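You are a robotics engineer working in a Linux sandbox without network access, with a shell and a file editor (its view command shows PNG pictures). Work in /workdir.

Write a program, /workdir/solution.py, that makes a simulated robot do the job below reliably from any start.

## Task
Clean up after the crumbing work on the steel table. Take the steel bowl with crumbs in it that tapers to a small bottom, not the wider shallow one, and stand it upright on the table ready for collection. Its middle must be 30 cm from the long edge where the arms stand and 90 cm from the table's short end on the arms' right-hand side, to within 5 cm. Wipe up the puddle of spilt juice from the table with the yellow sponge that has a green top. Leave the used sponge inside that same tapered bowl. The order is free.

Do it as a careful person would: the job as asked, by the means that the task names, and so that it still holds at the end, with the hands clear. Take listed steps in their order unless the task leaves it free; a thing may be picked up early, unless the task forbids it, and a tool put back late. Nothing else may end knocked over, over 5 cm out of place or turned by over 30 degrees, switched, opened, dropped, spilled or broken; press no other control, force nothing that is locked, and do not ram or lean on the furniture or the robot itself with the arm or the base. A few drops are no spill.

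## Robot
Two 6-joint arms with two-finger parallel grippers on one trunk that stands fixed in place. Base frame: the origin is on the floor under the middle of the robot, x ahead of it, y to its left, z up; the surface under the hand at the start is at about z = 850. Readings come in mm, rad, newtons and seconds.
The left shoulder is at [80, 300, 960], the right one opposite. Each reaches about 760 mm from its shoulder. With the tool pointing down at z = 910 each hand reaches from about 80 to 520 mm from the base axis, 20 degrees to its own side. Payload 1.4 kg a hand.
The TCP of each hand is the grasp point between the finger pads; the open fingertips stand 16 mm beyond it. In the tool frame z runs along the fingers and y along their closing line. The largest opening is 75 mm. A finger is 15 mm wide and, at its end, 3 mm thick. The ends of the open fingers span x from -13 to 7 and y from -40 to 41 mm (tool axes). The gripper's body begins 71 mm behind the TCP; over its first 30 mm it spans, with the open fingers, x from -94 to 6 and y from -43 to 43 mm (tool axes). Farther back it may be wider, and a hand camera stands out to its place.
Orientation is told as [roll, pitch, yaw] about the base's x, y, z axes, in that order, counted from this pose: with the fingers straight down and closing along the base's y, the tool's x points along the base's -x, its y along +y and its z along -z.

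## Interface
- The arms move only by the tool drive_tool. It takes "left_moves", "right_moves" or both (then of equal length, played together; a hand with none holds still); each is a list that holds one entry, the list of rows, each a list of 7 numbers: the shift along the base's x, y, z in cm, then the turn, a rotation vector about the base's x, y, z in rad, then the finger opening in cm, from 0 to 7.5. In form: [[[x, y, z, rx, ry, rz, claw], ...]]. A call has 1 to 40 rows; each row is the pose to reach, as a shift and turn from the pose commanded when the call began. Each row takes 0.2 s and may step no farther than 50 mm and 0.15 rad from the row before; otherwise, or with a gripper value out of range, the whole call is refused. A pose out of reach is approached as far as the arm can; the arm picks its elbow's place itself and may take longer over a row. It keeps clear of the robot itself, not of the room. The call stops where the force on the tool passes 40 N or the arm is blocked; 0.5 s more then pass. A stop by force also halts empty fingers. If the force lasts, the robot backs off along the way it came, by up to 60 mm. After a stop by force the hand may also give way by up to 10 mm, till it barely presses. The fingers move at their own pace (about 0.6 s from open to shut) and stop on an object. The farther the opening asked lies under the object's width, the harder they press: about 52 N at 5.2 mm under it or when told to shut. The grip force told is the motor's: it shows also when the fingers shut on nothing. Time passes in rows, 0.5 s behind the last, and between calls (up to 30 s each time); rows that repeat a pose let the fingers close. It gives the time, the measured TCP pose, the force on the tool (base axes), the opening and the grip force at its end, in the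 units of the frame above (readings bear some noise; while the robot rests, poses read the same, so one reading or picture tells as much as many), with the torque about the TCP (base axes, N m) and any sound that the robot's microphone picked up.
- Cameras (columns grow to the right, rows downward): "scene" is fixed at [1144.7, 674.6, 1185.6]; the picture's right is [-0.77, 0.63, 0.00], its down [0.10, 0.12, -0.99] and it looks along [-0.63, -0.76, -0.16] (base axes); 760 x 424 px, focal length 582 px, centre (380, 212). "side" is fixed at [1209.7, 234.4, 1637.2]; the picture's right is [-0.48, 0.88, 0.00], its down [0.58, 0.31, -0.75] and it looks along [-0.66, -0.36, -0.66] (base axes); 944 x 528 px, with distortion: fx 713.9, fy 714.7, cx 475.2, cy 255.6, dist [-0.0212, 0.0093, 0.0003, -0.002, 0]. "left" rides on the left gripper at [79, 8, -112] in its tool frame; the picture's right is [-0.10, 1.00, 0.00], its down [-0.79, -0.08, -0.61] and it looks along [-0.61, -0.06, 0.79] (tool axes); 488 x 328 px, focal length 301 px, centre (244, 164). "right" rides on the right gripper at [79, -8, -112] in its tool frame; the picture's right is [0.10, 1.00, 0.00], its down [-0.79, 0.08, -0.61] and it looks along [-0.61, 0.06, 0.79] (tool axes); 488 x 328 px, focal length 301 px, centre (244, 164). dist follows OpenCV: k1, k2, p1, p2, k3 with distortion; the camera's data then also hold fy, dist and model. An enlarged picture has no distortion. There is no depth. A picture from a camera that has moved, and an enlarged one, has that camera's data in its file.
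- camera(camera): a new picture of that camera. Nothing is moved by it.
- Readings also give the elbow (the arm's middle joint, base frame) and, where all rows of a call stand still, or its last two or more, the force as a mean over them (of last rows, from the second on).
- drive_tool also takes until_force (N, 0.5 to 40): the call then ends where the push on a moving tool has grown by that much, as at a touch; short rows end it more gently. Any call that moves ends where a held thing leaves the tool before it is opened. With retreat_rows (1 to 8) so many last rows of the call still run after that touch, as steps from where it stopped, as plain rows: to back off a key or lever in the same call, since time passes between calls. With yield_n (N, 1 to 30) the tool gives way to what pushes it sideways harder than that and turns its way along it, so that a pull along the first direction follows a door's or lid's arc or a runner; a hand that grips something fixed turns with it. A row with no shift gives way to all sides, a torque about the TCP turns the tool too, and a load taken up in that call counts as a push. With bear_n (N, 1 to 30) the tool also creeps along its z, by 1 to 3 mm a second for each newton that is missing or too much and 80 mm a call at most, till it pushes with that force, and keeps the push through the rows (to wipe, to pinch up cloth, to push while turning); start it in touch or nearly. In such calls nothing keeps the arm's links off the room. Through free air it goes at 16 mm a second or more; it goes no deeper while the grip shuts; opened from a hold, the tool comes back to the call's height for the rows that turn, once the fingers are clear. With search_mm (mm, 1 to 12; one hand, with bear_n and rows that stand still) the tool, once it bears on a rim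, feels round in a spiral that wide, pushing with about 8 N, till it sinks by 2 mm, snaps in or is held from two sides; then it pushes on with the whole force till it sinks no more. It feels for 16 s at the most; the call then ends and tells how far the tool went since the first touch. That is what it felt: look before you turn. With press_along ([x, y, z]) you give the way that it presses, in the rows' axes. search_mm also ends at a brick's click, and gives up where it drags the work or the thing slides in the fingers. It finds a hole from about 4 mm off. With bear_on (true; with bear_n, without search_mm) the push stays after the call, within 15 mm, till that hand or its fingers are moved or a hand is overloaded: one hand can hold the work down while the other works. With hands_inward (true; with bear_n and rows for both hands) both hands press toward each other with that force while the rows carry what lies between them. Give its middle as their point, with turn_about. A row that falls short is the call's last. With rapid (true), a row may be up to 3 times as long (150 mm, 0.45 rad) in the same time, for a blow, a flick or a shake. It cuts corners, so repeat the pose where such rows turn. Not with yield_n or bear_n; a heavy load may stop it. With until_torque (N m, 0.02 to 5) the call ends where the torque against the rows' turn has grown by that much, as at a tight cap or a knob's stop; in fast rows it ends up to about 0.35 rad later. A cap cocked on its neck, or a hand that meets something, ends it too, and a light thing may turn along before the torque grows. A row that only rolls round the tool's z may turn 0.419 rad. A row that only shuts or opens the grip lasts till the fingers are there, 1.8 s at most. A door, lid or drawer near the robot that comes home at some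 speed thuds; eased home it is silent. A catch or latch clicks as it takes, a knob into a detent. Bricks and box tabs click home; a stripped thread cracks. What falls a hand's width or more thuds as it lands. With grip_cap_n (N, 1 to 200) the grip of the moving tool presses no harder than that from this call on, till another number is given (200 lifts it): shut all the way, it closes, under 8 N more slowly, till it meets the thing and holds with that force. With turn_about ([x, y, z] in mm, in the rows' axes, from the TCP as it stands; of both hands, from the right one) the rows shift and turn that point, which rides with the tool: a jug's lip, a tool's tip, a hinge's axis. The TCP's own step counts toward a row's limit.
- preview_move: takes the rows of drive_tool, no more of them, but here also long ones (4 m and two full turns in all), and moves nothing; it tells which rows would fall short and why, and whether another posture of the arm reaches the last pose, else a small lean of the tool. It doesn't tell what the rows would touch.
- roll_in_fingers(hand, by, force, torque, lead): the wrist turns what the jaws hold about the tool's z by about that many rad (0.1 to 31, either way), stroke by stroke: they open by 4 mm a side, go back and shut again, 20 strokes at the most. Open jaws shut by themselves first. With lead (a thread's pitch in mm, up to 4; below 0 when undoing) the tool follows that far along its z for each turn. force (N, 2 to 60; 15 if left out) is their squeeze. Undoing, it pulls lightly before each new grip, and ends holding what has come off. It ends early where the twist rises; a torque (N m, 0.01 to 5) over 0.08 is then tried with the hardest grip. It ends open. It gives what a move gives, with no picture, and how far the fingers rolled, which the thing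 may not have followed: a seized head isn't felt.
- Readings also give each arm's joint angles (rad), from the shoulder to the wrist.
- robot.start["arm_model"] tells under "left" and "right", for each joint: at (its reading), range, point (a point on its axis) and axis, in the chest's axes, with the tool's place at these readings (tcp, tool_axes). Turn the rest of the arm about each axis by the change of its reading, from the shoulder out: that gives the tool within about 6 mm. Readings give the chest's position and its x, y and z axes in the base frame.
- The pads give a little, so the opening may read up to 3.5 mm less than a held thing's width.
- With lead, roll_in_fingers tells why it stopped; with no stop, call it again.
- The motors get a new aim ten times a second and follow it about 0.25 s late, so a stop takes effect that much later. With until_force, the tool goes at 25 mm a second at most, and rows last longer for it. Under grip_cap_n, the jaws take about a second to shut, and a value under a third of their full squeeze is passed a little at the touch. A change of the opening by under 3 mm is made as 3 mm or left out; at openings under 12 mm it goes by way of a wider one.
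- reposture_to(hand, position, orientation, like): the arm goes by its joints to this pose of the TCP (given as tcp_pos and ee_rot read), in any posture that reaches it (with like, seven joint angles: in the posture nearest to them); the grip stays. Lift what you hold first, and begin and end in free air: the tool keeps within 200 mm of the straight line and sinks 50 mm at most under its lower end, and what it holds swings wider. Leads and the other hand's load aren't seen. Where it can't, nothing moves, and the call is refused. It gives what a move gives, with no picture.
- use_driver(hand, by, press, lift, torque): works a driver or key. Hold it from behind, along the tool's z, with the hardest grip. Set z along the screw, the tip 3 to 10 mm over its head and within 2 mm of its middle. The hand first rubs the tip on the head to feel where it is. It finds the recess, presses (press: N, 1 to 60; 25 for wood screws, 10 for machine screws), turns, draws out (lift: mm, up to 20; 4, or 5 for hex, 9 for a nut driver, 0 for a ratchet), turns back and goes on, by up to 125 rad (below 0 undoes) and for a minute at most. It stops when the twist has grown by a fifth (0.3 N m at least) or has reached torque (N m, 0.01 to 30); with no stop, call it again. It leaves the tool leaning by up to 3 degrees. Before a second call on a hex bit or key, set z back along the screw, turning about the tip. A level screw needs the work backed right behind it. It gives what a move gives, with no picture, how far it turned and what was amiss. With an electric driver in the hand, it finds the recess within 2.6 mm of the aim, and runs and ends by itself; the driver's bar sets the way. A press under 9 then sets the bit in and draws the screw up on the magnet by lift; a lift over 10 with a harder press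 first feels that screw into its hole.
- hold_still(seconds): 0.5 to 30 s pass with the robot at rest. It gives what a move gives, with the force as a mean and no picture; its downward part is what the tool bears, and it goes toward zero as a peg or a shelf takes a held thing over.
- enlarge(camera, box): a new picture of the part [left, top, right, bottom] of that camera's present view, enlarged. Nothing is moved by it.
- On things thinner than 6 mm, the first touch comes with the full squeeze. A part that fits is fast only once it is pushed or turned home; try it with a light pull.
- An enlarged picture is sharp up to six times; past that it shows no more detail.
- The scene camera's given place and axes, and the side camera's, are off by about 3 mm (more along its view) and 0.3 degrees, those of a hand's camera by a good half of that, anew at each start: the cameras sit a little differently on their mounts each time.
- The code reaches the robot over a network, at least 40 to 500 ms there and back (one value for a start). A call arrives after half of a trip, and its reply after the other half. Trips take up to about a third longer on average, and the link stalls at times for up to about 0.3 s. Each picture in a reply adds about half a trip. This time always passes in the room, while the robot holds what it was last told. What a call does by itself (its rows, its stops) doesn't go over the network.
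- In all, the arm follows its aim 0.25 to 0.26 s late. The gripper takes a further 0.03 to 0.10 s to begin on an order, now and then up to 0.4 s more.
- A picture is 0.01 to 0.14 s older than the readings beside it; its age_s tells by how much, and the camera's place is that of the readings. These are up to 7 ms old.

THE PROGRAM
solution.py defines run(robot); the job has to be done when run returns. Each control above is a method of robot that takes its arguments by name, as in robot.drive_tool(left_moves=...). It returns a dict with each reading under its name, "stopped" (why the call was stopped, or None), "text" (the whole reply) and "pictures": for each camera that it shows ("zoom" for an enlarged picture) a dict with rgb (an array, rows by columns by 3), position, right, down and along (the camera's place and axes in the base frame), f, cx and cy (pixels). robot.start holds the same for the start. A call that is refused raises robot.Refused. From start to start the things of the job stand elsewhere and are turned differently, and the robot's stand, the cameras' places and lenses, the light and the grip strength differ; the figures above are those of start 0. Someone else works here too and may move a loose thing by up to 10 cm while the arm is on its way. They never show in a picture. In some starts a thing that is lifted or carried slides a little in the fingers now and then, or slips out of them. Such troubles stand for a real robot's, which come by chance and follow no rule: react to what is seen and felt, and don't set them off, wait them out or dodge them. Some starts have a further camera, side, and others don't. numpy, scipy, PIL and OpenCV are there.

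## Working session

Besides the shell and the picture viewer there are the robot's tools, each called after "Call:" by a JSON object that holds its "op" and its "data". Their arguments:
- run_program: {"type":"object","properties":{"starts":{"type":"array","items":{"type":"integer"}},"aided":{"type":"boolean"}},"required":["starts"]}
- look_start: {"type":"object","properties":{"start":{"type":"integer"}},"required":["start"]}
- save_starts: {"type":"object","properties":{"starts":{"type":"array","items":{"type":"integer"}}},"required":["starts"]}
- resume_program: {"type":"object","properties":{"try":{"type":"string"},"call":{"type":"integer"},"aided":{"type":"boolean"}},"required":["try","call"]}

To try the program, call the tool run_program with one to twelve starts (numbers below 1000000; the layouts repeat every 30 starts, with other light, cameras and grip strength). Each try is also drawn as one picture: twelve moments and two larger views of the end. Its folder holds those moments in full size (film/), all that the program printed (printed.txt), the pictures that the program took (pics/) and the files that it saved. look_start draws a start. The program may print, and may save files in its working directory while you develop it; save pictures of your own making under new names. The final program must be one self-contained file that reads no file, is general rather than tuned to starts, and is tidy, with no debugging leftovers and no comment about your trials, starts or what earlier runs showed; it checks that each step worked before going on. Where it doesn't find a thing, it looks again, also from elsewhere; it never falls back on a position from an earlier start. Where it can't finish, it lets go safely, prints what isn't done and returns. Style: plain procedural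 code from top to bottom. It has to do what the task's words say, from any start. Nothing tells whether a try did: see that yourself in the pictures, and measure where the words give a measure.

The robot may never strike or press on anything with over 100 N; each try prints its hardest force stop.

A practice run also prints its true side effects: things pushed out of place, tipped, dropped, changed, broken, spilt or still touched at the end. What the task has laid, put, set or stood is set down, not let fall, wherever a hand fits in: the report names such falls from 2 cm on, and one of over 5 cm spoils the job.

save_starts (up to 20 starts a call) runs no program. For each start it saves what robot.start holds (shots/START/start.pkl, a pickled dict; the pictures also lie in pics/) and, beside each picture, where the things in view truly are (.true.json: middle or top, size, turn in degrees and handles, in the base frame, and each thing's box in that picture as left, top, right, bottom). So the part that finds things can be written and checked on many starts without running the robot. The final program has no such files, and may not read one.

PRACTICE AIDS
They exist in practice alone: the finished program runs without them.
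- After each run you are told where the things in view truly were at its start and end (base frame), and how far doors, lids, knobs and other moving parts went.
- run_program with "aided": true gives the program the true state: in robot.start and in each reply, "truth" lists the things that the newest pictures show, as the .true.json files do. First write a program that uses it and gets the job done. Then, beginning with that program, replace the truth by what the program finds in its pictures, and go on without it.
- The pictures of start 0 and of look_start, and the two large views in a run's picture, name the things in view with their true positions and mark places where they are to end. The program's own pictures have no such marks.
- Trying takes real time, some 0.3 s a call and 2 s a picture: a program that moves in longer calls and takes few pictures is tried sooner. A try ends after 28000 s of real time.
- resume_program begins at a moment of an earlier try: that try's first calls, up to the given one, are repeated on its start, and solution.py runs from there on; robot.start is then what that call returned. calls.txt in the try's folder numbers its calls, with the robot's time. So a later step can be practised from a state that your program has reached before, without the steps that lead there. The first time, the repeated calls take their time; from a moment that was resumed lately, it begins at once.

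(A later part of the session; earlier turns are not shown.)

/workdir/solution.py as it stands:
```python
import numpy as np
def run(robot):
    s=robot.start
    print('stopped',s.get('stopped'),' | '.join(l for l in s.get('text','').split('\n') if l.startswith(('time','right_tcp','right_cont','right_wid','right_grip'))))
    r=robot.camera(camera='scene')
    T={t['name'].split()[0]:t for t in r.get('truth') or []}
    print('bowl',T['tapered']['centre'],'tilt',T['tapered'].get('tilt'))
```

Call:
{"op": "resume_program", "data": {"try": "runs/041_start928", "call": 92, "aided": true}}

```text
start 928: the program ran to its end; ended at 179 s after 1 calls; force stops 0; side effects: bowl is still touched; picture: runs/050_start928/film.png
truly, at the start (base frame, mm): tapered steel bowl middle [676.0, -212.0, 880.0], turned -50.0 degrees; steel table top [930.0, 50.0, 850.0], turned -90.0 degrees; sponge middle [419.0, -44.0, 866.0]; large shallow steel bowl middle [641.0, -630.0, 875.0], turned -90.0 degrees; wiping rag middle [400.0, -720.0, 855.0], its own corners [[365.0, -792.0, 852.0], [336.0, -774.0, 851.0], [331.0, -749.0, 860.0], [409.0, -797.0, 851.0]], 30% lying open
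truly, at the end (base frame, mm): tapered steel bowl middle [537.0, -349.0, 892.0], turned -65.0 degrees; steel table top [930.0, 50.0, 850.0], turned -90.0 degrees; sponge middle [543.0, -351.0, 879.0]; large shallow steel bowl middle [641.0, -630.0, 875.0], turned -90.0 degrees; wiping rag middle [400.0, -720.0, 855.0], its own corners [[365.0, -792.0, 852.0], [336.0, -774.0, 851.0], [331.0, -749.0, 860.0], [409.0, -797.0, 851.0]], 30% lying open
stopped None time: 179.0 | right_tcp_pos: [454.8, -313.1, 926.2] | right_contact_force: [-3.4, -0.3, 0.0] | right_width: 8.6 | right_gripper_force: 59.6
bowl [537.0, -349.0, 892.0] tilt 12
```

Call:
{"op": "resume_program", "data": {"try": "runs/039_start901", "call": 35, "aided": true}}

```text
start 901: the program ran to its end; ended at 56 s after 1 calls; force stops 0; side effects: bowl is still touched; sponge was laid on the spill, not wiped over it; picture: runs/051_start901/film.png
truly, at the start (base frame, mm): tapered steel bowl middle [684.0, -226.0, 880.0], turned -3.0 degrees; sponge middle [421.0, 57.0, 866.0]; large shallow steel bowl middle [641.0, -630.0, 875.0], turned -90.0 degrees; wiping rag middle [400.0, -720.0, 855.0], its own corners [[365.0, -792.0, 852.0], [336.0, -774.0, 851.0], [331.0, -749.0, 860.0], [409.0, -797.0, 851.0]], 30% lying open
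truly, at the end (base frame, mm): tapered steel bowl middle [685.0, -228.0, 886.0], turned -4.0 degrees; sponge middle [421.0, 57.0, 866.0]; large shallow steel bowl middle [641.0, -630.0, 875.0], turned -90.0 degrees
stopped None time: 55.6 | right_tcp_pos: [592.5, -230.6, 909.1] | right_contact_force: [-4.7, -1.4, -0.2] | right_width: 11.0 | right_gripper_force: 56.6
bowl [685.0, -228.0, 886.0] tilt 5
```

Call:
{"op": "resume_program", "data": {"try": "runs/039_start905", "call": 36, "aided": true}}

```text
start 905: the program ran to its end; ended at 60 s after 1 calls; force stops 0; side effects: bowl is still touched; sponge was laid on the spill, not wiped over it; picture: runs/052_start905/film.png
truly, at the start (base frame, mm): tapered steel bowl middle [617.0, -119.0, 880.0], turned 173.0 degrees; steel table top [880.0, 150.0, 850.0], turned -90.0 degrees; sponge middle [374.0, 131.0, 866.0]; large shallow steel bowl middle [591.0, -530.0, 875.0], turned -90.0 degrees; wiping rag middle [350.0, -620.0, 855.0], its own corners [[315.0, -692.0, 852.0], [286.0, -674.0, 851.0], [281.0, -649.0, 860.0], [359.0, -697.0, 851.0]], 30% lying open
truly, at the end (base frame, mm): tapered steel bowl middle [608.0, -158.0, 896.0], turned -176.0 degrees; steel table top [880.0, 150.0, 850.0], turned -90.0 degrees; sponge middle [374.0, 131.0, 866.0]; large shallow steel bowl middle [591.0, -530.0, 875.0], turned -90.0 degrees
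stopped None time: 59.8 | right_tcp_pos: [525.4, -136.2, 890.8] | right_contact_force: [-3.8, -1.1, 0.2] | right_width: 11.2 | right_gripper_force: 57.1
bowl [608.0, -158.0, 898.0] tilt 16
```

Call:
{"op": "resume_program", "data": {"try": "runs/041_start923", "call": 36, "aided": true}}

```text
start 923: the program ran to its end; ended at 59 s after 1 calls; force stops 0; side effects: bowl is still touched; sponge was laid on the spill, not wiped over it; picture: runs/053_start923/film.png
truly, at the start (base frame, mm): tapered steel bowl middle [682.0, -193.0, 880.0], turned 77.0 degrees; steel table top [930.0, 100.0, 850.0], turned -90.0 degrees; sponge middle [392.0, -16.0, 866.0]; wiping rag middle [400.0, -670.0, 855.0], its own corners [[365.0, -742.0, 852.0], [336.0, -724.0, 851.0], [331.0, -699.0, 860.0], [409.0, -747.0, 851.0]], 30% lying open; large shallow steel bowl middle [641.0, -580.0, 875.0], turned -90.0 degrees
truly, at the end (base frame, mm): tapered steel bowl middle [683.0, -197.0, 886.0], turned 75.0 degrees; steel table top [930.0, 100.0, 850.0], turned -90.0 degrees; sponge middle [392.0, -16.0, 866.0]; large shallow steel bowl middle [641.0, -580.0, 875.0], turned -90.0 degrees
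stopped None time: 58.3 | right_tcp_pos: [599.2, -201.8, 885.7] | right_contact_force: [-3.5, -0.8, 0.7] | right_width: 11.1 | right_gripper_force: 56.1
bowl [683.0, -197.0, 886.0] tilt 5
```

Call:
{"op": "resume_program", "data": {"try": "runs/041_start929", "call": 35, "aided": true}}

```text
start 929: the program ran to its end; ended at 53 s after 1 calls; force stops 0; side effects: bowl is still touched; sponge was laid on the spill, not wiped over it; picture: runs/054_start929/film.png
truly, at the start (base frame, mm): tapered steel bowl middle [635.0, -219.0, 880.0], turned 100.0 degrees; steel table top [880.0, 50.0, 850.0], turned -90.0 degrees; sponge middle [400.0, -13.0, 866.0]; large shallow steel bowl middle [591.0, -630.0, 875.0], turned -90.0 degrees; wiping rag middle [350.0, -720.0, 855.0], its own corners [[315.0, -792.0, 852.0], [286.0, -774.0, 851.0], [281.0, -749.0, 860.0], [359.0, -797.0, 851.0]], 30% lying open
truly, at the end (base frame, mm): tapered steel bowl middle [638.0, -231.0, 887.0], turned 92.0 degrees; steel table top [880.0, 50.0, 850.0], turned -90.0 degrees; sponge middle [400.0, -13.0, 866.0]; large shallow steel bowl middle [591.0, -630.0, 875.0], turned -90.0 degrees
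stopped None time: 53.1 | right_tcp_pos: [553.2, -222.8, 890.7] | right_contact_force: [-3.5, -1.5, -0.1] | right_width: 10.7 | right_gripper_force: 52.5
bowl [638.0, -231.0, 887.0] tilt 6
```

Call:
{"op": "resume_program", "data": {"try": "runs/039_start904", "call": 84, "aided": true}}

```text
start 904: the program ran to its end; ended at 151 s after 1 calls; force stops 0; side effects: bowl is still touched; picture: runs/055_start904/film.png
truly, at the start (base frame, mm): tapered steel bowl middle [671.0, -230.0, 880.0], turned -90.0 degrees; steel table top [930.0, 50.0, 850.0], turned -90.0 degrees; sponge middle [434.0, 36.0, 866.0]; large shallow steel bowl middle [641.0, -630.0, 875.0], turned -90.0 degrees; wiping rag middle [400.0, -720.0, 855.0], its own corners [[365.0, -792.0, 852.0], [336.0, -774.0, 851.0], [331.0, -749.0, 860.0], [409.0, -797.0, 851.0]], 30% lying open
truly, at the end (base frame, mm): tapered steel bowl middle [468.0, -436.0, 890.0], turned -122.0 degrees; steel table top [930.0, 50.0, 850.0], turned -90.0 degrees; sponge middle [473.0, -439.0, 878.0]; wiping rag middle [400.0, -720.0, 855.0], its own corners [[365.0, -792.0, 852.0], [336.0, -774.0, 851.0], [331.0, -749.0, 860.0], [409.0, -797.0, 851.0]], 30% lying open; large shallow steel bowl middle [641.0, -630.0, 875.0], turned -90.0 degrees
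stopped None time: 150.9 | right_tcp_pos: [386.9, -398.6, 903.4] | right_contact_force: [-2.1, 0.4, 0.8] | right_width: 11.1 | right_gripper_force: 52.2
bowl [468.0, -436.0, 890.0] tilt 9
```

Call:
{"op": "resume_program", "data": {"try": "runs/040_start919", "call": 80, "aided": true}}

```text
start 919: the program ran to its end; ended at 169 s after 1 calls; force stops 0; side effects: bowl is still touched; picture: runs/056_start919/film.png
truly, at the start (base frame, mm): tapered steel bowl middle [651.0, -230.0, 880.0], turned -30.0 degrees; steel table top [930.0, 50.0, 850.0], turned -90.0 degrees; sponge middle [404.0, -160.0, 866.0]; large shallow steel bowl middle [641.0, -630.0, 875.0], turned -90.0 degrees; wiping rag middle [400.0, -720.0, 855.0], its own corners [[365.0, -792.0, 852.0], [336.0, -774.0, 851.0], [331.0, -749.0, 860.0], [409.0, -797.0, 851.0]], 30% lying open
truly, at the end (base frame, mm): tapered steel bowl middle [470.0, -432.0, 887.0], turned -56.0 degrees; steel table top [930.0, 50.0, 850.0], turned -90.0 degrees; sponge middle [476.0, -423.0, 875.0]; wiping rag middle [400.0, -720.0, 855.0], its own corners [[365.0, -792.0, 852.0], [336.0, -774.0, 851.0], [331.0, -749.0, 860.0], [409.0, -797.0, 851.0]], 30% lying open; large shallow steel bowl middle [641.0, -630.0, 875.0], turned -90.0 degrees
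stopped None time: 168.0 | right_tcp_pos: [385.9, -402.2, 914.8] | right_contact_force: [-2.3, 0.0, -0.4] | right_width: 10.3 | right_gripper_force: 53.3
bowl [470.0, -432.0, 887.0] tilt 7
```

Call:
{"op": "resume_program", "data": {"try": "runs/041_start922", "call": 80, "aided": true}}

```text
start 922: the program ran to its end; ended at 179 s after 1 calls; force stops 0; side effects: bowl is still touched; picture: runs/057_start922/film.png
truly, at the start (base frame, mm): tapered steel bowl middle [637.0, -141.0, 880.0], turned 117.0 degrees; steel table top [880.0, 150.0, 850.0], turned -90.0 degrees; sponge middle [315.0, 80.0, 866.0]; large shallow steel bowl middle [591.0, -530.0, 875.0], turned -90.0 degrees; wiping rag middle [350.0, -620.0, 855.0], its own corners [[315.0, -692.0, 852.0], [286.0, -674.0, 851.0], [281.0, -649.0, 860.0], [359.0, -697.0, 851.0]], 30% lying open
truly, at the end (base frame, mm): tapered steel bowl middle [607.0, -262.0, 885.0], turned 101.0 degrees; steel table top [880.0, 150.0, 850.0], turned -90.0 degrees; sponge middle [606.0, -255.0, 872.0]; large shallow steel bowl middle [591.0, -530.0, 875.0], turned -90.0 degrees; wiping rag middle [350.0, -620.0, 855.0], its own corners [[315.0, -692.0, 852.0], [286.0, -674.0, 851.0], [281.0, -649.0, 860.0], [359.0, -697.0, 851.0]], 30% lying open
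stopped None time: 178.6 | right_tcp_pos: [518.8, -257.4, 898.6] | right_contact_force: [-1.9, -1.3, 1.2] | right_width: 11.1 | right_gripper_force: 51.4
bowl [607.0, -262.0, 885.0] tilt 4
```

Call:
{"op": "resume_program", "data": {"try": "runs/041_start928", "call": 87, "aided": true}}

```text
start 928: the program ran to its end; ended at 172 s after 1 calls; force stops 0; side effects: bowl is still touched; picture: runs/058_start928/film.png
truly, at the start (base frame, mm): tapered steel bowl middle [676.0, -212.0, 880.0], turned -50.0 degrees; steel table top [930.0, 50.0, 850.0], turned -90.0 degrees; sponge middle [419.0, -44.0, 866.0]; large shallow steel bowl middle [641.0, -630.0, 875.0], turned -90.0 degrees; wiping rag middle [400.0, -720.0, 855.0], its own corners [[365.0, -792.0, 852.0], [336.0, -774.0, 851.0], [331.0, -749.0, 860.0], [409.0, -797.0, 851.0]], 30% lying open
truly, at the end (base frame, mm): tapered steel bowl middle [496.0, -439.0, 885.0], turned -71.0 degrees; steel table top [930.0, 50.0, 850.0], turned -90.0 degrees; sponge middle [501.0, -435.0, 873.0]; wiping rag middle [400.0, -720.0, 855.0], its own corners [[365.0, -792.0, 852.0], [336.0, -774.0, 851.0], [331.0, -749.0, 860.0], [409.0, -797.0, 851.0]], 30% lying open; large shallow steel bowl middle [641.0, -630.0, 875.0], turned -90.0 degrees
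stopped None time: 171.7 | right_tcp_pos: [421.3, -396.9, 887.7] | right_contact_force: [-2.8, 0.0, 0.3] | right_width: 10.2 | right_gripper_force: 59.6
bowl [496.0, -439.0, 885.0] tilt 4
```

Call:
{"op": "resume_program", "data": {"try": "runs/039_start901", "call": 40, "aided": true}}

```text
start 901: the program ran to its end; ended at 62 s after 1 calls; force stops 0; side effects: bowl is still touched; sponge was laid on the spill, not wiped over it; picture: runs/059_start901/film.png
truly, at the start (base frame, mm): tapered steel bowl middle [684.0, -226.0, 880.0], turned -3.0 degrees; sponge middle [421.0, 57.0, 866.0]; large shallow steel bowl middle [641.0, -630.0, 875.0], turned -90.0 degrees; wiping rag middle [400.0, -720.0, 855.0], its own corners [[365.0, -792.0, 852.0], [336.0, -774.0, 851.0], [331.0, -749.0, 860.0], [409.0, -797.0, 851.0]], 30% lying open
truly, at the end (base frame, mm): tapered steel bowl middle [604.0, -377.0, 903.0], turned -19.0 degrees; sponge middle [421.0, 57.0, 866.0]; large shallow steel bowl middle [641.0, -630.0, 875.0], turned -90.0 degrees; wiping rag middle [400.0, -720.0, 855.0], its own corners [[365.0, -792.0, 852.0], [336.0, -774.0, 851.0], [331.0, -749.0, 860.0], [409.0, -797.0, 851.0]], 30% lying open
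stopped None time: 61.7 | right_tcp_pos: [513.4, -361.2, 928.4] | right_contact_force: [7.3, -0.9, -3.0] | right_width: 11.0 | right_gripper_force: 56.1
bowl [604.0, -377.0, 903.0] tilt 5
```

Call:
{"op": "resume_program", "data": {"try": "runs/039_start901", "call": 41, "aided": true}}

```text
start 901: the program ran to its end; ended at 64 s after 1 calls; force stops 0; side effects: bowl is still touched; sponge was laid on the spill, not wiped over it; picture: runs/060_start901/film.png
truly, at the start (base frame, mm): tapered steel bowl middle [684.0, -226.0, 880.0], turned -3.0 degrees; sponge middle [421.0, 57.0, 866.0]; large shallow steel bowl middle [641.0, -630.0, 875.0], turned -90.0 degrees; wiping rag middle [400.0, -720.0, 855.0], its own corners [[365.0, -792.0, 852.0], [336.0, -774.0, 851.0], [331.0, -749.0, 860.0], [409.0, -797.0, 851.0]], 30% lying open
truly, at the end (base frame, mm): tapered steel bowl middle [602.0, -378.0, 886.0], turned -19.0 degrees; sponge middle [421.0, 57.0, 866.0]; large shallow steel bowl middle [641.0, -630.0, 875.0], turned -90.0 degrees; wiping rag middle [400.0, -720.0, 855.0], its own corners [[365.0, -792.0, 852.0], [336.0, -774.0, 851.0], [331.0, -749.0, 860.0], [409.0, -797.0, 851.0]], 30% lying open
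stopped None time: 63.5 | right_tcp_pos: [510.9, -361.4, 909.2] | right_contact_force: [-0.9, 0.6, 3.8] | right_width: 11.0 | right_gripper_force: 56.1
bowl [602.0, -378.0, 886.0] tilt 5
```

Call:
{"op": "resume_program", "data": {"try": "runs/039_start905", "call": 40, "aided": true}}

```text
start 905: the program ran to its end; ended at 65 s after 1 calls; force stops 0; side effects: bowl is still touched; sponge was laid on the spill, not wiped over it; picture: runs/061_start905/film.png
truly, at the start (base frame, mm): tapered steel bowl middle [617.0, -119.0, 880.0], turned 173.0 degrees; steel table top [880.0, 150.0, 850.0], turned -90.0 degrees; sponge middle [374.0, 131.0, 866.0]; large shallow steel bowl middle [591.0, -530.0, 875.0], turned -90.0 degrees; wiping rag middle [350.0, -620.0, 855.0], its own corners [[315.0, -692.0, 852.0], [286.0, -674.0, 851.0], [281.0, -649.0, 860.0], [359.0, -697.0, 851.0]], 30% lying open
truly, at the end (base frame, mm): tapered steel bowl middle [602.0, -296.0, 928.0], turned 170.0 degrees; steel table top [880.0, 150.0, 850.0], turned -90.0 degrees; sponge middle [374.0, 131.0, 866.0]; large shallow steel bowl middle [591.0, -530.0, 875.0], turned -90.0 degrees; wiping rag middle [350.0, -620.0, 855.0], its own corners [[315.0, -692.0, 852.0], [286.0, -674.0, 851.0], [281.0, -649.0, 860.0], [359.0, -697.0, 851.0]], 30% lying open
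stopped None time: 65.2 | right_tcp_pos: [527.0, -257.0, 918.4] | right_contact_force: [4.9, 1.6, -2.8] | right_width: 11.2 | right_gripper_force: 57.5
bowl [602.0, -296.0, 928.0] tilt 16
```

Call:
{"op": "resume_program", "data": {"try": "runs/039_start905", "call": 41, "aided": true}}

```text
start 905: the program ran to its end; ended at 67 s after 1 calls; force stops 0; side effects: bowl is still touched; sponge was laid on the spill, not wiped over it; picture: runs/062_start905/film.png
truly, at the start (base frame, mm): tapered steel bowl middle [617.0, -119.0, 880.0], turned 173.0 degrees; steel table top [880.0, 150.0, 850.0], turned -90.0 degrees; sponge middle [374.0, 131.0, 866.0]; large shallow steel bowl middle [591.0, -530.0, 875.0], turned -90.0 degrees; wiping rag middle [350.0, -620.0, 855.0], its own corners [[315.0, -692.0, 852.0], [286.0, -674.0, 851.0], [281.0, -649.0, 860.0], [359.0, -697.0, 851.0]], 30% lying open
truly, at the end (base frame, mm): tapered steel bowl middle [592.0, -297.0, 895.0], turned 170.0 degrees; steel table top [880.0, 150.0, 850.0], turned -90.0 degrees; sponge middle [374.0, 131.0, 866.0]; large shallow steel bowl middle [591.0, -530.0, 875.0], turned -90.0 degrees; wiping rag middle [350.0, -620.0, 855.0], its own corners [[315.0, -692.0, 852.0], [286.0, -674.0, 851.0], [281.0, -649.0, 860.0], [359.0, -697.0, 851.0]], 30% lying open
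stopped None time: 67.2 | right_tcp_pos: [516.8, -255.4, 888.1] | right_contact_force: [-0.1, 0.0, 2.1] | right_width: 11.2 | right_gripper_force: 57.5
bowl [592.0, -297.0, 895.0] tilt 15
```

Call:
{"op": "resume_program", "data": {"try": "runs/041_start923", "call": 42, "aided": true}}

```text
start 923: the program ran to its end; ended at 68 s after 1 calls; force stops 0; side effects: bowl is still touched; sponge was laid on the spill, not wiped over it; picture: runs/063_start923/film.png
truly, at the start (base frame, mm): tapered steel bowl middle [682.0, -193.0, 880.0], turned 77.0 degrees; steel table top [930.0, 100.0, 850.0], turned -90.0 degrees; sponge middle [392.0, -16.0, 866.0]; wiping rag middle [400.0, -670.0, 855.0], its own corners [[365.0, -742.0, 852.0], [336.0, -724.0, 851.0], [331.0, -699.0, 860.0], [409.0, -747.0, 851.0]], 30% lying open; large shallow steel bowl middle [641.0, -580.0, 875.0], turned -90.0 degrees
truly, at the end (base frame, mm): tapered steel bowl middle [604.0, -338.0, 885.0], turned 63.0 degrees; steel table top [930.0, 100.0, 850.0], turned -90.0 degrees; sponge middle [392.0, -16.0, 866.0]; large shallow steel bowl middle [641.0, -580.0, 875.0], turned -90.0 degrees; wiping rag middle [400.0, -670.0, 855.0], its own corners [[365.0, -742.0, 852.0], [336.0, -724.0, 851.0], [331.0, -699.0, 860.0], [409.0, -747.0, 851.0]], 30% lying open
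stopped None time: 67.8 | right_tcp_pos: [521.0, -317.9, 887.9] | right_contact_force: [-1.2, -0.6, 3.5] | right_width: 10.7 | right_gripper_force: 56.0
bowl [604.0, -338.0, 885.0] tilt 4
```

Call:
{"op": "resume_program", "data": {"try": "runs/041_start929", "call": 40, "aided": true}}

```text
start 929: the program ran to its end; ended at 61 s after 1 calls; force stops 0; side effects: bowl is still touched; sponge was laid on the spill, not wiped over it; picture: runs/064_start929/film.png
truly, at the start (base frame, mm): tapered steel bowl middle [635.0, -219.0, 880.0], turned 100.0 degrees; steel table top [880.0, 50.0, 850.0], turned -90.0 degrees; sponge middle [400.0, -13.0, 866.0]; large shallow steel bowl middle [591.0, -630.0, 875.0], turned -90.0 degrees; wiping rag middle [350.0, -720.0, 855.0], its own corners [[315.0, -792.0, 852.0], [286.0, -774.0, 851.0], [281.0, -749.0, 860.0], [359.0, -797.0, 851.0]], 30% lying open
truly, at the end (base frame, mm): tapered steel bowl middle [605.0, -380.0, 887.0], turned 77.0 degrees; steel table top [880.0, 50.0, 850.0], turned -90.0 degrees; sponge middle [400.0, -13.0, 866.0]; large shallow steel bowl middle [591.0, -630.0, 875.0], turned -90.0 degrees; wiping rag middle [350.0, -720.0, 855.0], its own corners [[315.0, -792.0, 852.0], [286.0, -774.0, 851.0], [281.0, -749.0, 860.0], [359.0, -797.0, 851.0]], 30% lying open
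stopped None time: 60.9 | right_tcp_pos: [524.4, -350.9, 890.4] | right_contact_force: [-0.7, 0.5, -1.1] | right_width: 10.7 | right_gripper_force: 52.5
bowl [605.0, -380.0, 887.0] tilt 6
```

Call:
{"op": "resume_program", "data": {"try": "runs/039_start901", "call": 43, "aided": true}}

```text
start 901: the program ran to its end; ended at 67 s after 1 calls; force stops 0; side effects: sponge was laid on the spill, not wiped over it; picture: runs/065_start901/film.png
truly, at the start (base frame, mm): tapered steel bowl middle [684.0, -226.0, 880.0], turned -3.0 degrees; sponge middle [421.0, 57.0, 866.0]; large shallow steel bowl middle [641.0, -630.0, 875.0], turned -90.0 degrees; wiping rag middle [400.0, -720.0, 855.0], its own corners [[365.0, -792.0, 852.0], [336.0, -774.0, 851.0], [331.0, -749.0, 860.0], [409.0, -797.0, 851.0]], 30% lying open
truly, at the end (base frame, mm): tapered steel bowl middle [604.0, -378.0, 880.0], turned -19.0 degrees; sponge middle [421.0, 57.0, 866.0]; large shallow steel bowl middle [641.0, -630.0, 875.0], turned -90.0 degrees; wiping rag middle [400.0, -720.0, 855.0], its own corners [[365.0, -792.0, 852.0], [336.0, -774.0, 851.0], [331.0, -749.0, 860.0], [409.0, -797.0, 851.0]], 30% lying open
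stopped None time: 67.1 | right_tcp_pos: [442.7, -352.5, 966.5] | right_contact_force: [2.9, 0.1, 0.2] | right_width: 50.2 | right_gripper_force: 0.0
bowl [604.0, -378.0, 880.0] tilt 0
```

Call:
{"op": "resume_program", "data": {"try": "runs/039_start901", "call": 46, "aided": true}}

```text
start 901: the program ran to its end; ended at 68 s after 1 calls; force stops 0; side effects: sponge was laid on the spill, not wiped over it; picture: runs/066_start901/film.png
truly, at the start (base frame, mm): tapered steel bowl middle [684.0, -226.0, 880.0], turned -3.0 degrees; sponge middle [421.0, 57.0, 866.0]; large shallow steel bowl middle [641.0, -630.0, 875.0], turned -90.0 degrees; wiping rag middle [400.0, -720.0, 855.0], its own corners [[365.0, -792.0, 852.0], [336.0, -774.0, 851.0], [331.0, -749.0, 860.0], [409.0, -797.0, 851.0]], 30% lying open
truly, at the end (base frame, mm): tapered steel bowl middle [656.0, -388.0, 880.0], turned -19.0 degrees; sponge middle [421.0, 57.0, 866.0]; large shallow steel bowl middle [641.0, -630.0, 875.0], turned -90.0 degrees; wiping rag middle [400.0, -720.0, 855.0], its own corners [[365.0, -792.0, 852.0], [336.0, -774.0, 851.0], [331.0, -749.0, 860.0], [409.0, -797.0, 851.0]], 30% lying open
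stopped None 
bowl [656.0, -388.0, 880.0] tilt 0
```

Call:
{"op": "resume_program", "data": {"try": "runs/039_start905", "call": 43, "aided": true}}

```text
start 905: the program ran to its end; ended at 71 s after 1 calls; force stops 0; side effects: sponge was laid on the spill, not wiped over it; picture: runs/067_start905/film.png
truly, at the start (base frame, mm): tapered steel bowl middle [617.0, -119.0, 880.0], turned 173.0 degrees; steel table top [880.0, 150.0, 850.0], turned -90.0 degrees; sponge middle [374.0, 131.0, 866.0]; large shallow steel bowl middle [591.0, -530.0, 875.0], turned -90.0 degrees; wiping rag middle [350.0, -620.0, 855.0], its own corners [[315.0, -692.0, 852.0], [286.0, -674.0, 851.0], [281.0, -649.0, 860.0], [359.0, -697.0, 851.0]], 30% lying open
truly, at the end (base frame, mm): tapered steel bowl middle [594.0, -302.0, 880.0], turned 170.0 degrees; steel table top [880.0, 150.0, 850.0], turned -90.0 degrees; sponge middle [374.0, 131.0, 866.0]; large shallow steel bowl middle [591.0, -530.0, 875.0], turned -90.0 degrees; wiping rag middle [350.0, -620.0, 855.0], its own corners [[315.0, -692.0, 852.0], [286.0, -674.0, 851.0], [281.0, -649.0, 860.0], [359.0, -697.0, 851.0]], 30% lying open
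stopped None time: 70.7 | right_tcp_pos: [459.0, -257.6, 947.8] | right_contact_force: [4.0, 1.8, 0.0] | right_width: 50.2 | right_gripper_force: 0.1
bowl [594.0, -302.0, 880.0] tilt 0
```

Call:
{"op": "resume_program", "data": {"try": "runs/039_start905", "call": 46, "aided": true}}

```text
start 905: the program ran to its end; ended at 73 s after 1 calls; force stops 0; side effects: sponge was laid on the spill, not wiped over it; picture: runs/068_start905/film.png
truly, at the start (base frame, mm): tapered steel bowl middle [617.0, -119.0, 880.0], turned 173.0 degrees; steel table top [880.0, 150.0, 850.0], turned -90.0 degrees; sponge middle [374.0, 131.0, 866.0]; large shallow steel bowl middle [591.0, -530.0, 875.0], turned -90.0 degrees; wiping rag middle [350.0, -620.0, 855.0], its own corners [[315.0, -692.0, 852.0], [286.0, -674.0, 851.0], [281.0, -649.0, 860.0], [359.0, -697.0, 851.0]], 30% lying open
truly, at the end (base frame, mm): tapered steel bowl middle [594.0, -302.0, 880.0], turned 170.0 degrees; steel table top [880.0, 150.0, 850.0], turned -90.0 degrees; sponge middle [374.0, 131.0, 866.0]; large shallow steel bowl middle [591.0, -530.0, 875.0], turned -90.0 degrees; wiping rag middle [350.0, -620.0, 855.0], its own corners [[315.0, -692.0, 852.0], [286.0, -674.0, 851.0], [281.0, -649.0, 860.0], [359.0, -697.0, 851.0]], 30% lying open
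stopped None 
bowl [594.0, -302.0, 880.0] tilt 0
```

Call:
{"op": "resume_program", "data": {"try": "runs/041_start923", "call": 44, "aided": true}}

```text
start 923: the program ran to its end; ended at 72 s after 1 calls; force stops 0; side effects: sponge was laid on the spill, not wiped over it; picture: runs/069_start923/film.png
truly, at the start (base frame, mm): tapered steel bowl middle [682.0, -193.0, 880.0], turned 77.0 degrees; steel table top [930.0, 100.0, 850.0], turned -90.0 degrees; sponge middle [392.0, -16.0, 866.0]; wiping rag middle [400.0, -670.0, 855.0], its own corners [[365.0, -742.0, 852.0], [336.0, -724.0, 851.0], [331.0, -699.0, 860.0], [409.0, -747.0, 851.0]], 30% lying open; large shallow steel bowl middle [641.0, -580.0, 875.0], turned -90.0 degrees
truly, at the end (base frame, mm): tapered steel bowl middle [606.0, -338.0, 880.0], turned 63.0 degrees; steel table top [930.0, 100.0, 850.0], turned -90.0 degrees; sponge middle [392.0, -16.0, 866.0]; large shallow steel bowl middle [641.0, -580.0, 875.0], turned -90.0 degrees; wiping rag middle [400.0, -670.0, 855.0], its own corners [[365.0, -742.0, 852.0], [336.0, -724.0, 851.0], [331.0, -699.0, 860.0], [409.0, -747.0, 851.0]], 30% lying open
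stopped None time: 71.5 | right_tcp_pos: [464.5, -318.5, 943.8] | right_contact_force: [4.0, -0.1, -0.2] | right_width: 49.6 | right_gripper_force: 0.0
bowl [606.0, -338.0, 880.0] tilt 0
```

Call:
{"op": "resume_program", "data": {"try": "runs/041_start923", "call": 47, "aided": true}}

```text
start 923: the program ran to its end; ended at 75 s after 1 calls; force stops 0; side effects: sponge was laid on the spill, not wiped over it; picture: runs/070_start923/film.png
truly, at the start (base frame, mm): tapered steel bowl middle [682.0, -193.0, 880.0], turned 77.0 degrees; steel table top [930.0, 100.0, 850.0], turned -90.0 degrees; sponge middle [392.0, -16.0, 866.0]; wiping rag middle [400.0, -670.0, 855.0], its own corners [[365.0, -742.0, 852.0], [336.0, -724.0, 851.0], [331.0, -699.0, 860.0], [409.0, -747.0, 851.0]], 30% lying open; large shallow steel bowl middle [641.0, -580.0, 875.0], turned -90.0 degrees
truly, at the end (base frame, mm): tapered steel bowl middle [673.0, -347.0, 880.0], turned 63.0 degrees; steel table top [930.0, 100.0, 850.0], turned -90.0 degrees; sponge middle [392.0, -16.0, 866.0]; large shallow steel bowl middle [641.0, -580.0, 875.0], turned -90.0 degrees; wiping rag middle [400.0, -670.0, 855.0], its own corners [[365.0, -742.0, 852.0], [336.0, -724.0, 851.0], [331.0, -699.0, 860.0], [409.0, -747.0, 851.0]], 30% lying open
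stopped None 
bowl [673.0, -347.0, 880.0] tilt 0
```

Call:
{"op": "resume_program", "data": {"try": "runs/041_start929", "call": 42, "aided": true}}

```text
start 929: the program ran to its end; ended at 65 s after 1 calls; force stops 0; side effects: sponge was laid on the spill, not wiped over it; picture: runs/071_start929/film.png
truly, at the start (base frame, mm): tapered steel bowl middle [635.0, -219.0, 880.0], turned 100.0 degrees; steel table top [880.0, 50.0, 850.0], turned -90.0 degrees; sponge middle [400.0, -13.0, 866.0]; large shallow steel bowl middle [591.0, -630.0, 875.0], turned -90.0 degrees; wiping rag middle [350.0, -720.0, 855.0], its own corners [[315.0, -792.0, 852.0], [286.0, -774.0, 851.0], [281.0, -749.0, 860.0], [359.0, -797.0, 851.0]], 30% lying open
truly, at the end (base frame, mm): tapered steel bowl middle [607.0, -381.0, 880.0], turned 77.0 degrees; steel table top [880.0, 50.0, 850.0], turned -90.0 degrees; sponge middle [400.0, -13.0, 866.0]; large shallow steel bowl middle [591.0, -630.0, 875.0], turned -90.0 degrees; wiping rag middle [350.0, -720.0, 855.0], its own corners [[315.0, -792.0, 852.0], [286.0, -774.0, 851.0], [281.0, -749.0, 860.0], [359.0, -797.0, 851.0]], 30% lying open
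stopped None time: 64.8 | right_tcp_pos: [465.7, -342.0, 947.5] | right_contact_force: [4.2, 0.9, -0.4] | right_width: 49.7 | right_gripper_force: 0.1
bowl [607.0, -381.0, 880.0] tilt 0
```

Call:
{"op": "resume_program", "data": {"try": "runs/041_start929", "call": 45, "aided": true}}

```text
start 929: the program ran to its end; ended at 67 s after 1 calls; force stops 0; side effects: sponge was laid on the spill, not wiped over it; picture: runs/072_start929/film.png
truly, at the start (base frame, mm): tapered steel bowl middle [635.0, -219.0, 880.0], turned 100.0 degrees; steel table top [880.0, 50.0, 850.0], turned -90.0 degrees; sponge middle [400.0, -13.0, 866.0]; large shallow steel bowl middle [591.0, -630.0, 875.0], turned -90.0 degrees; wiping rag middle [350.0, -720.0, 855.0], its own corners [[315.0, -792.0, 852.0], [286.0, -774.0, 851.0], [281.0, -749.0, 860.0], [359.0, -797.0, 851.0]], 30% lying open
truly, at the end (base frame, mm): tapered steel bowl middle [665.0, -427.0, 880.0], turned 76.0 degrees; steel table top [880.0, 50.0, 850.0], turned -90.0 degrees; sponge middle [400.0, -13.0, 866.0]; large shallow steel bowl middle [591.0, -630.0, 875.0], turned -90.0 degrees; wiping rag middle [350.0, -720.0, 855.0], its own corners [[315.0, -792.0, 852.0], [286.0, -774.0, 851.0], [281.0, -749.0, 860.0], [359.0, -797.0, 851.0]], 30% lying open
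stopped None 
bowl [665.0, -427.0, 880.0] tilt 0
```

Call:
{"op": "resume_program", "data": {"try": "runs/039_start904", "call": 94, "aided": true}}

```text
start 904: the program ran to its end; ended at 167 s after 1 calls; force stops 0; side effects: bowl is still touched; picture: runs/073_start904/film.png
truly, at the start (base frame, mm): tapered steel bowl middle [671.0, -230.0, 880.0], turned -90.0 degrees; steel table top [930.0, 50.0, 850.0], turned -90.0 degrees; sponge middle [434.0, 36.0, 866.0]; large shallow steel bowl middle [641.0, -630.0, 875.0], turned -90.0 degrees; wiping rag middle [400.0, -720.0, 855.0], its own corners [[365.0, -792.0, 852.0], [336.0, -774.0, 851.0], [331.0, -749.0, 860.0], [409.0, -797.0, 851.0]], 30% lying open
truly, at the end (base frame, mm): tapered steel bowl middle [633.0, 69.0, 890.0], turned -69.0 degrees; steel table top [930.0, 50.0, 850.0], turned -90.0 degrees; sponge middle [639.0, 71.0, 878.0]
stopped None time: 167.1 | right_tcp_pos: [549.8, 44.1, 902.8] | right_contact_force: [-2.2, -1.5, 1.4] | right_width: 11.1 | right_gripper_force: 52.3
bowl [633.0, 69.0, 890.0] tilt 9
```

Call:
{"op": "resume_program", "data": {"try": "runs/039_start904", "call": 96, "aided": true}}

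```text
start 904: the program ran to its end; ended at 171 s after 1 calls; force stops 0; side effects: none; picture: runs/074_start904/film.png
truly, at the start (base frame, mm): tapered steel bowl middle [671.0, -230.0, 880.0], turned -90.0 degrees; steel table top [930.0, 50.0, 850.0], turned -90.0 degrees; sponge middle [434.0, 36.0, 866.0]; large shallow steel bowl middle [641.0, -630.0, 875.0], turned -90.0 degrees; wiping rag middle [400.0, -720.0, 855.0], its own corners [[365.0, -792.0, 852.0], [336.0, -774.0, 851.0], [331.0, -749.0, 860.0], [409.0, -797.0, 851.0]], 30% lying open
truly, at the end (base frame, mm): tapered steel bowl middle [635.0, 70.0, 880.0], turned -69.0 degrees; steel table top [930.0, 50.0, 850.0], turned -90.0 degrees; sponge middle [642.0, 71.0, 868.0]
stopped None time: 170.7 | right_tcp_pos: [489.8, 5.1, 961.6] | right_contact_force: [3.5, 2.9, -1.3] | right_width: 50.0 | right_gripper_force: 0.1
bowl [635.0, 70.0, 880.0] tilt 0
```

Call:
{"op": "resume_program", "data": {"try": "runs/039_start904", "call": 99, "aided": true}}

```text
start 904: the program ran to its end; ended at 173 s after 1 calls; force stops 0; side effects: none; picture: runs/075_start904/film.png
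truly, at the start (base frame, mm): tapered steel bowl middle [671.0, -230.0, 880.0], turned -90.0 degrees; steel table top [930.0, 50.0, 850.0], turned -90.0 degrees; sponge middle [434.0, 36.0, 866.0]; large shallow steel bowl middle [641.0, -630.0, 875.0], turned -90.0 degrees; wiping rag middle [400.0, -720.0, 855.0], its own corners [[365.0, -792.0, 852.0], [336.0, -774.0, 851.0], [331.0, -749.0, 860.0], [409.0, -797.0, 851.0]], 30% lying open
truly, at the end (base frame, mm): tapered steel bowl middle [635.0, 70.0, 880.0], turned -69.0 degrees; steel table top [930.0, 50.0, 850.0], turned -90.0 degrees; sponge middle [642.0, 71.0, 868.0]
stopped None 
bowl [635.0, 70.0, 880.0] tilt 0
```

Call:
{"op": "resume_program", "data": {"try": "runs/040_start919", "call": 91, "aided": true}}

```text
start 919: the program ran to its end; ended at 187 s after 1 calls; force stops 0; side effects: bowl is still touched; picture: runs/076_start919/film.png
truly, at the start (base frame, mm): tapered steel bowl middle [651.0, -230.0, 880.0], turned -30.0 degrees; steel table top [930.0, 50.0, 850.0], turned -90.0 degrees; sponge middle [404.0, -160.0, 866.0]; large shallow steel bowl middle [641.0, -630.0, 875.0], turned -90.0 degrees; wiping rag middle [400.0, -720.0, 855.0], its own corners [[365.0, -792.0, 852.0], [336.0, -774.0, 851.0], [331.0, -749.0, 860.0], [409.0, -797.0, 851.0]], 30% lying open
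truly, at the end (base frame, mm): tapered steel bowl middle [635.0, 75.0, 887.0], turned -3.0 degrees; steel table top [930.0, 50.0, 850.0], turned -90.0 degrees; sponge middle [630.0, 85.0, 874.0]
stopped None time: 186.6 | right_tcp_pos: [546.6, 41.3, 920.2] | right_contact_force: [-3.3, -2.9, 1.8] | right_width: 10.1 | right_gripper_force: 53.9
bowl [635.0, 75.0, 887.0] tilt 6
```

Call:
{"op": "resume_program", "data": {"try": "runs/040_start919", "call": 96, "aided": true}}

```text
start 919: the program ran to its end; ended at 194 s after 1 calls; force stops 0; side effects: none; picture: runs/077_start919/film.png
truly, at the start (base frame, mm): tapered steel bowl middle [651.0, -230.0, 880.0], turned -30.0 degrees; steel table top [930.0, 50.0, 850.0], turned -90.0 degrees; sponge middle [404.0, -160.0, 866.0]; large shallow steel bowl middle [641.0, -630.0, 875.0], turned -90.0 degrees; wiping rag middle [400.0, -720.0, 855.0], its own corners [[365.0, -792.0, 852.0], [336.0, -774.0, 851.0], [331.0, -749.0, 860.0], [409.0, -797.0, 851.0]], 30% lying open
truly, at the end (base frame, mm): tapered steel bowl middle [636.0, 75.0, 880.0], turned -3.0 degrees; steel table top [930.0, 50.0, 850.0], turned -90.0 degrees; sponge middle [630.0, 85.0, 868.0]
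stopped None 
bowl [636.0, 75.0, 880.0] tilt 0
```

Call:
{"op": "resume_program", "data": {"try": "runs/041_start922", "call": 90, "aided": true}}

```text
start 922: the program ran to its end; ended at 197 s after 1 calls; force stops 0; side effects: bowl is still touched; picture: runs/078_start922/film.png
truly, at the start (base frame, mm): tapered steel bowl middle [637.0, -141.0, 880.0], turned 117.0 degrees; steel table top [880.0, 150.0, 850.0], turned -90.0 degrees; sponge middle [315.0, 80.0, 866.0]; large shallow steel bowl middle [591.0, -530.0, 875.0], turned -90.0 degrees; wiping rag middle [350.0, -620.0, 855.0], its own corners [[315.0, -692.0, 852.0], [286.0, -674.0, 851.0], [281.0, -649.0, 860.0], [359.0, -697.0, 851.0]], 30% lying open
truly, at the end (base frame, mm): tapered steel bowl middle [579.0, 205.0, 883.0], turned 141.0 degrees; steel table top [880.0, 150.0, 850.0], turned -90.0 degrees; sponge middle [572.0, 210.0, 870.0]
stopped None time: 196.4 | right_tcp_pos: [506.7, 147.5, 905.9] | right_contact_force: [-7.7, -6.1, 1.9] | right_width: 10.7 | right_gripper_force: 51.1
bowl [579.0, 205.0, 883.0] tilt 2
```

Call:
{"op": "resume_program", "data": {"try": "runs/041_start922", "call": 95, "aided": true}}

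```text
start 922: the program ran to its end; ended at 204 s after 1 calls; force stops 0; side effects: none; picture: runs/079_start922/film.png
truly, at the start (base frame, mm): tapered steel bowl middle [637.0, -141.0, 880.0], turned 117.0 degrees; steel table top [880.0, 150.0, 850.0], turned -90.0 degrees; sponge middle [315.0, 80.0, 866.0]; large shallow steel bowl middle [591.0, -530.0, 875.0], turned -90.0 degrees; wiping rag middle [350.0, -620.0, 855.0], its own corners [[315.0, -692.0, 852.0], [286.0, -674.0, 851.0], [281.0, -649.0, 860.0], [359.0, -697.0, 851.0]], 30% lying open
truly, at the end (base frame, mm): tapered steel bowl middle [580.0, 205.0, 880.0], turned 141.0 degrees; steel table top [880.0, 150.0, 850.0], turned -90.0 degrees; sponge middle [573.0, 212.0, 868.0]
stopped None 
bowl [580.0, 205.0, 880.0] tilt 0
```

Call:
{"op": "resume_program", "data": {"try": "runs/041_start928", "call": 94, "aided": true}}

```text
start 928: the program ran to its end; ended at 184 s after 1 calls; force stops 0; side effects: bowl is still touched; picture: runs/080_start928/film.png
truly, at the start (base frame, mm): tapered steel bowl middle [676.0, -212.0, 880.0], turned -50.0 degrees; steel table top [930.0, 50.0, 850.0], turned -90.0 degrees; sponge middle [419.0, -44.0, 866.0]; large shallow steel bowl middle [641.0, -630.0, 875.0], turned -90.0 degrees; wiping rag middle [400.0, -720.0, 855.0], its own corners [[365.0, -792.0, 852.0], [336.0, -774.0, 851.0], [331.0, -749.0, 860.0], [409.0, -797.0, 851.0]], 30% lying open
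truly, at the end (base frame, mm): tapered steel bowl middle [526.0, -345.0, 886.0], turned -66.0 degrees; steel table top [930.0, 50.0, 850.0], turned -90.0 degrees; sponge middle [533.0, -347.0, 874.0]; large shallow steel bowl middle [641.0, -630.0, 875.0], turned -90.0 degrees; wiping rag middle [400.0, -720.0, 855.0], its own corners [[365.0, -792.0, 852.0], [336.0, -774.0, 851.0], [331.0, -749.0, 860.0], [409.0, -797.0, 851.0]], 30% lying open
stopped None time: 183.1 | right_tcp_pos: [437.6, -310.2, 909.0] | right_contact_force: [2.7, 0.4, 1.4] | right_width: 11.2 | right_gripper_force: 7.4
bowl [526.0, -345.0, 886.0] tilt 6
```

```bash
cd /workdir; cp /tmp/solution_039.py solution.py; md5sum solution.py; cat src/[a-z]_*.py | md5sum; grep -n "#" solution.py; python - <<'EOF'
import ast,re
src=open('solution.py').read(); t=ast.parse(src)
names=[n.name for n in t.body if isinstance(n,ast.FunctionDef)]+[x.id for n in t.body if isinstance(n,ast.Assign) for x in ast.walk(n.targets[0]) if isinstance(x,ast.Name)]
print('unused:',[n for n in names if len(re.findall(r'\b'+n+r'\b',src))<2])
EOF
```

```text
54c498449ed6b814704f931264d13471  solution.py
54c498449ed6b814704f931264d13471  -
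26:# Moving the arms
167:# Cameras. A view's error is six numbers: how far its pivot truly lies from where it is read, and
168:# how far it is truly turned about that pivot. A hand camera's pivot is the TCP.
285:# The bowls
346:# The table
414:# The sponge and the juice
547:# Finding things
759:# Carrying the bowl
901:# Handling the sponge
1052:# The job
unused: []
```

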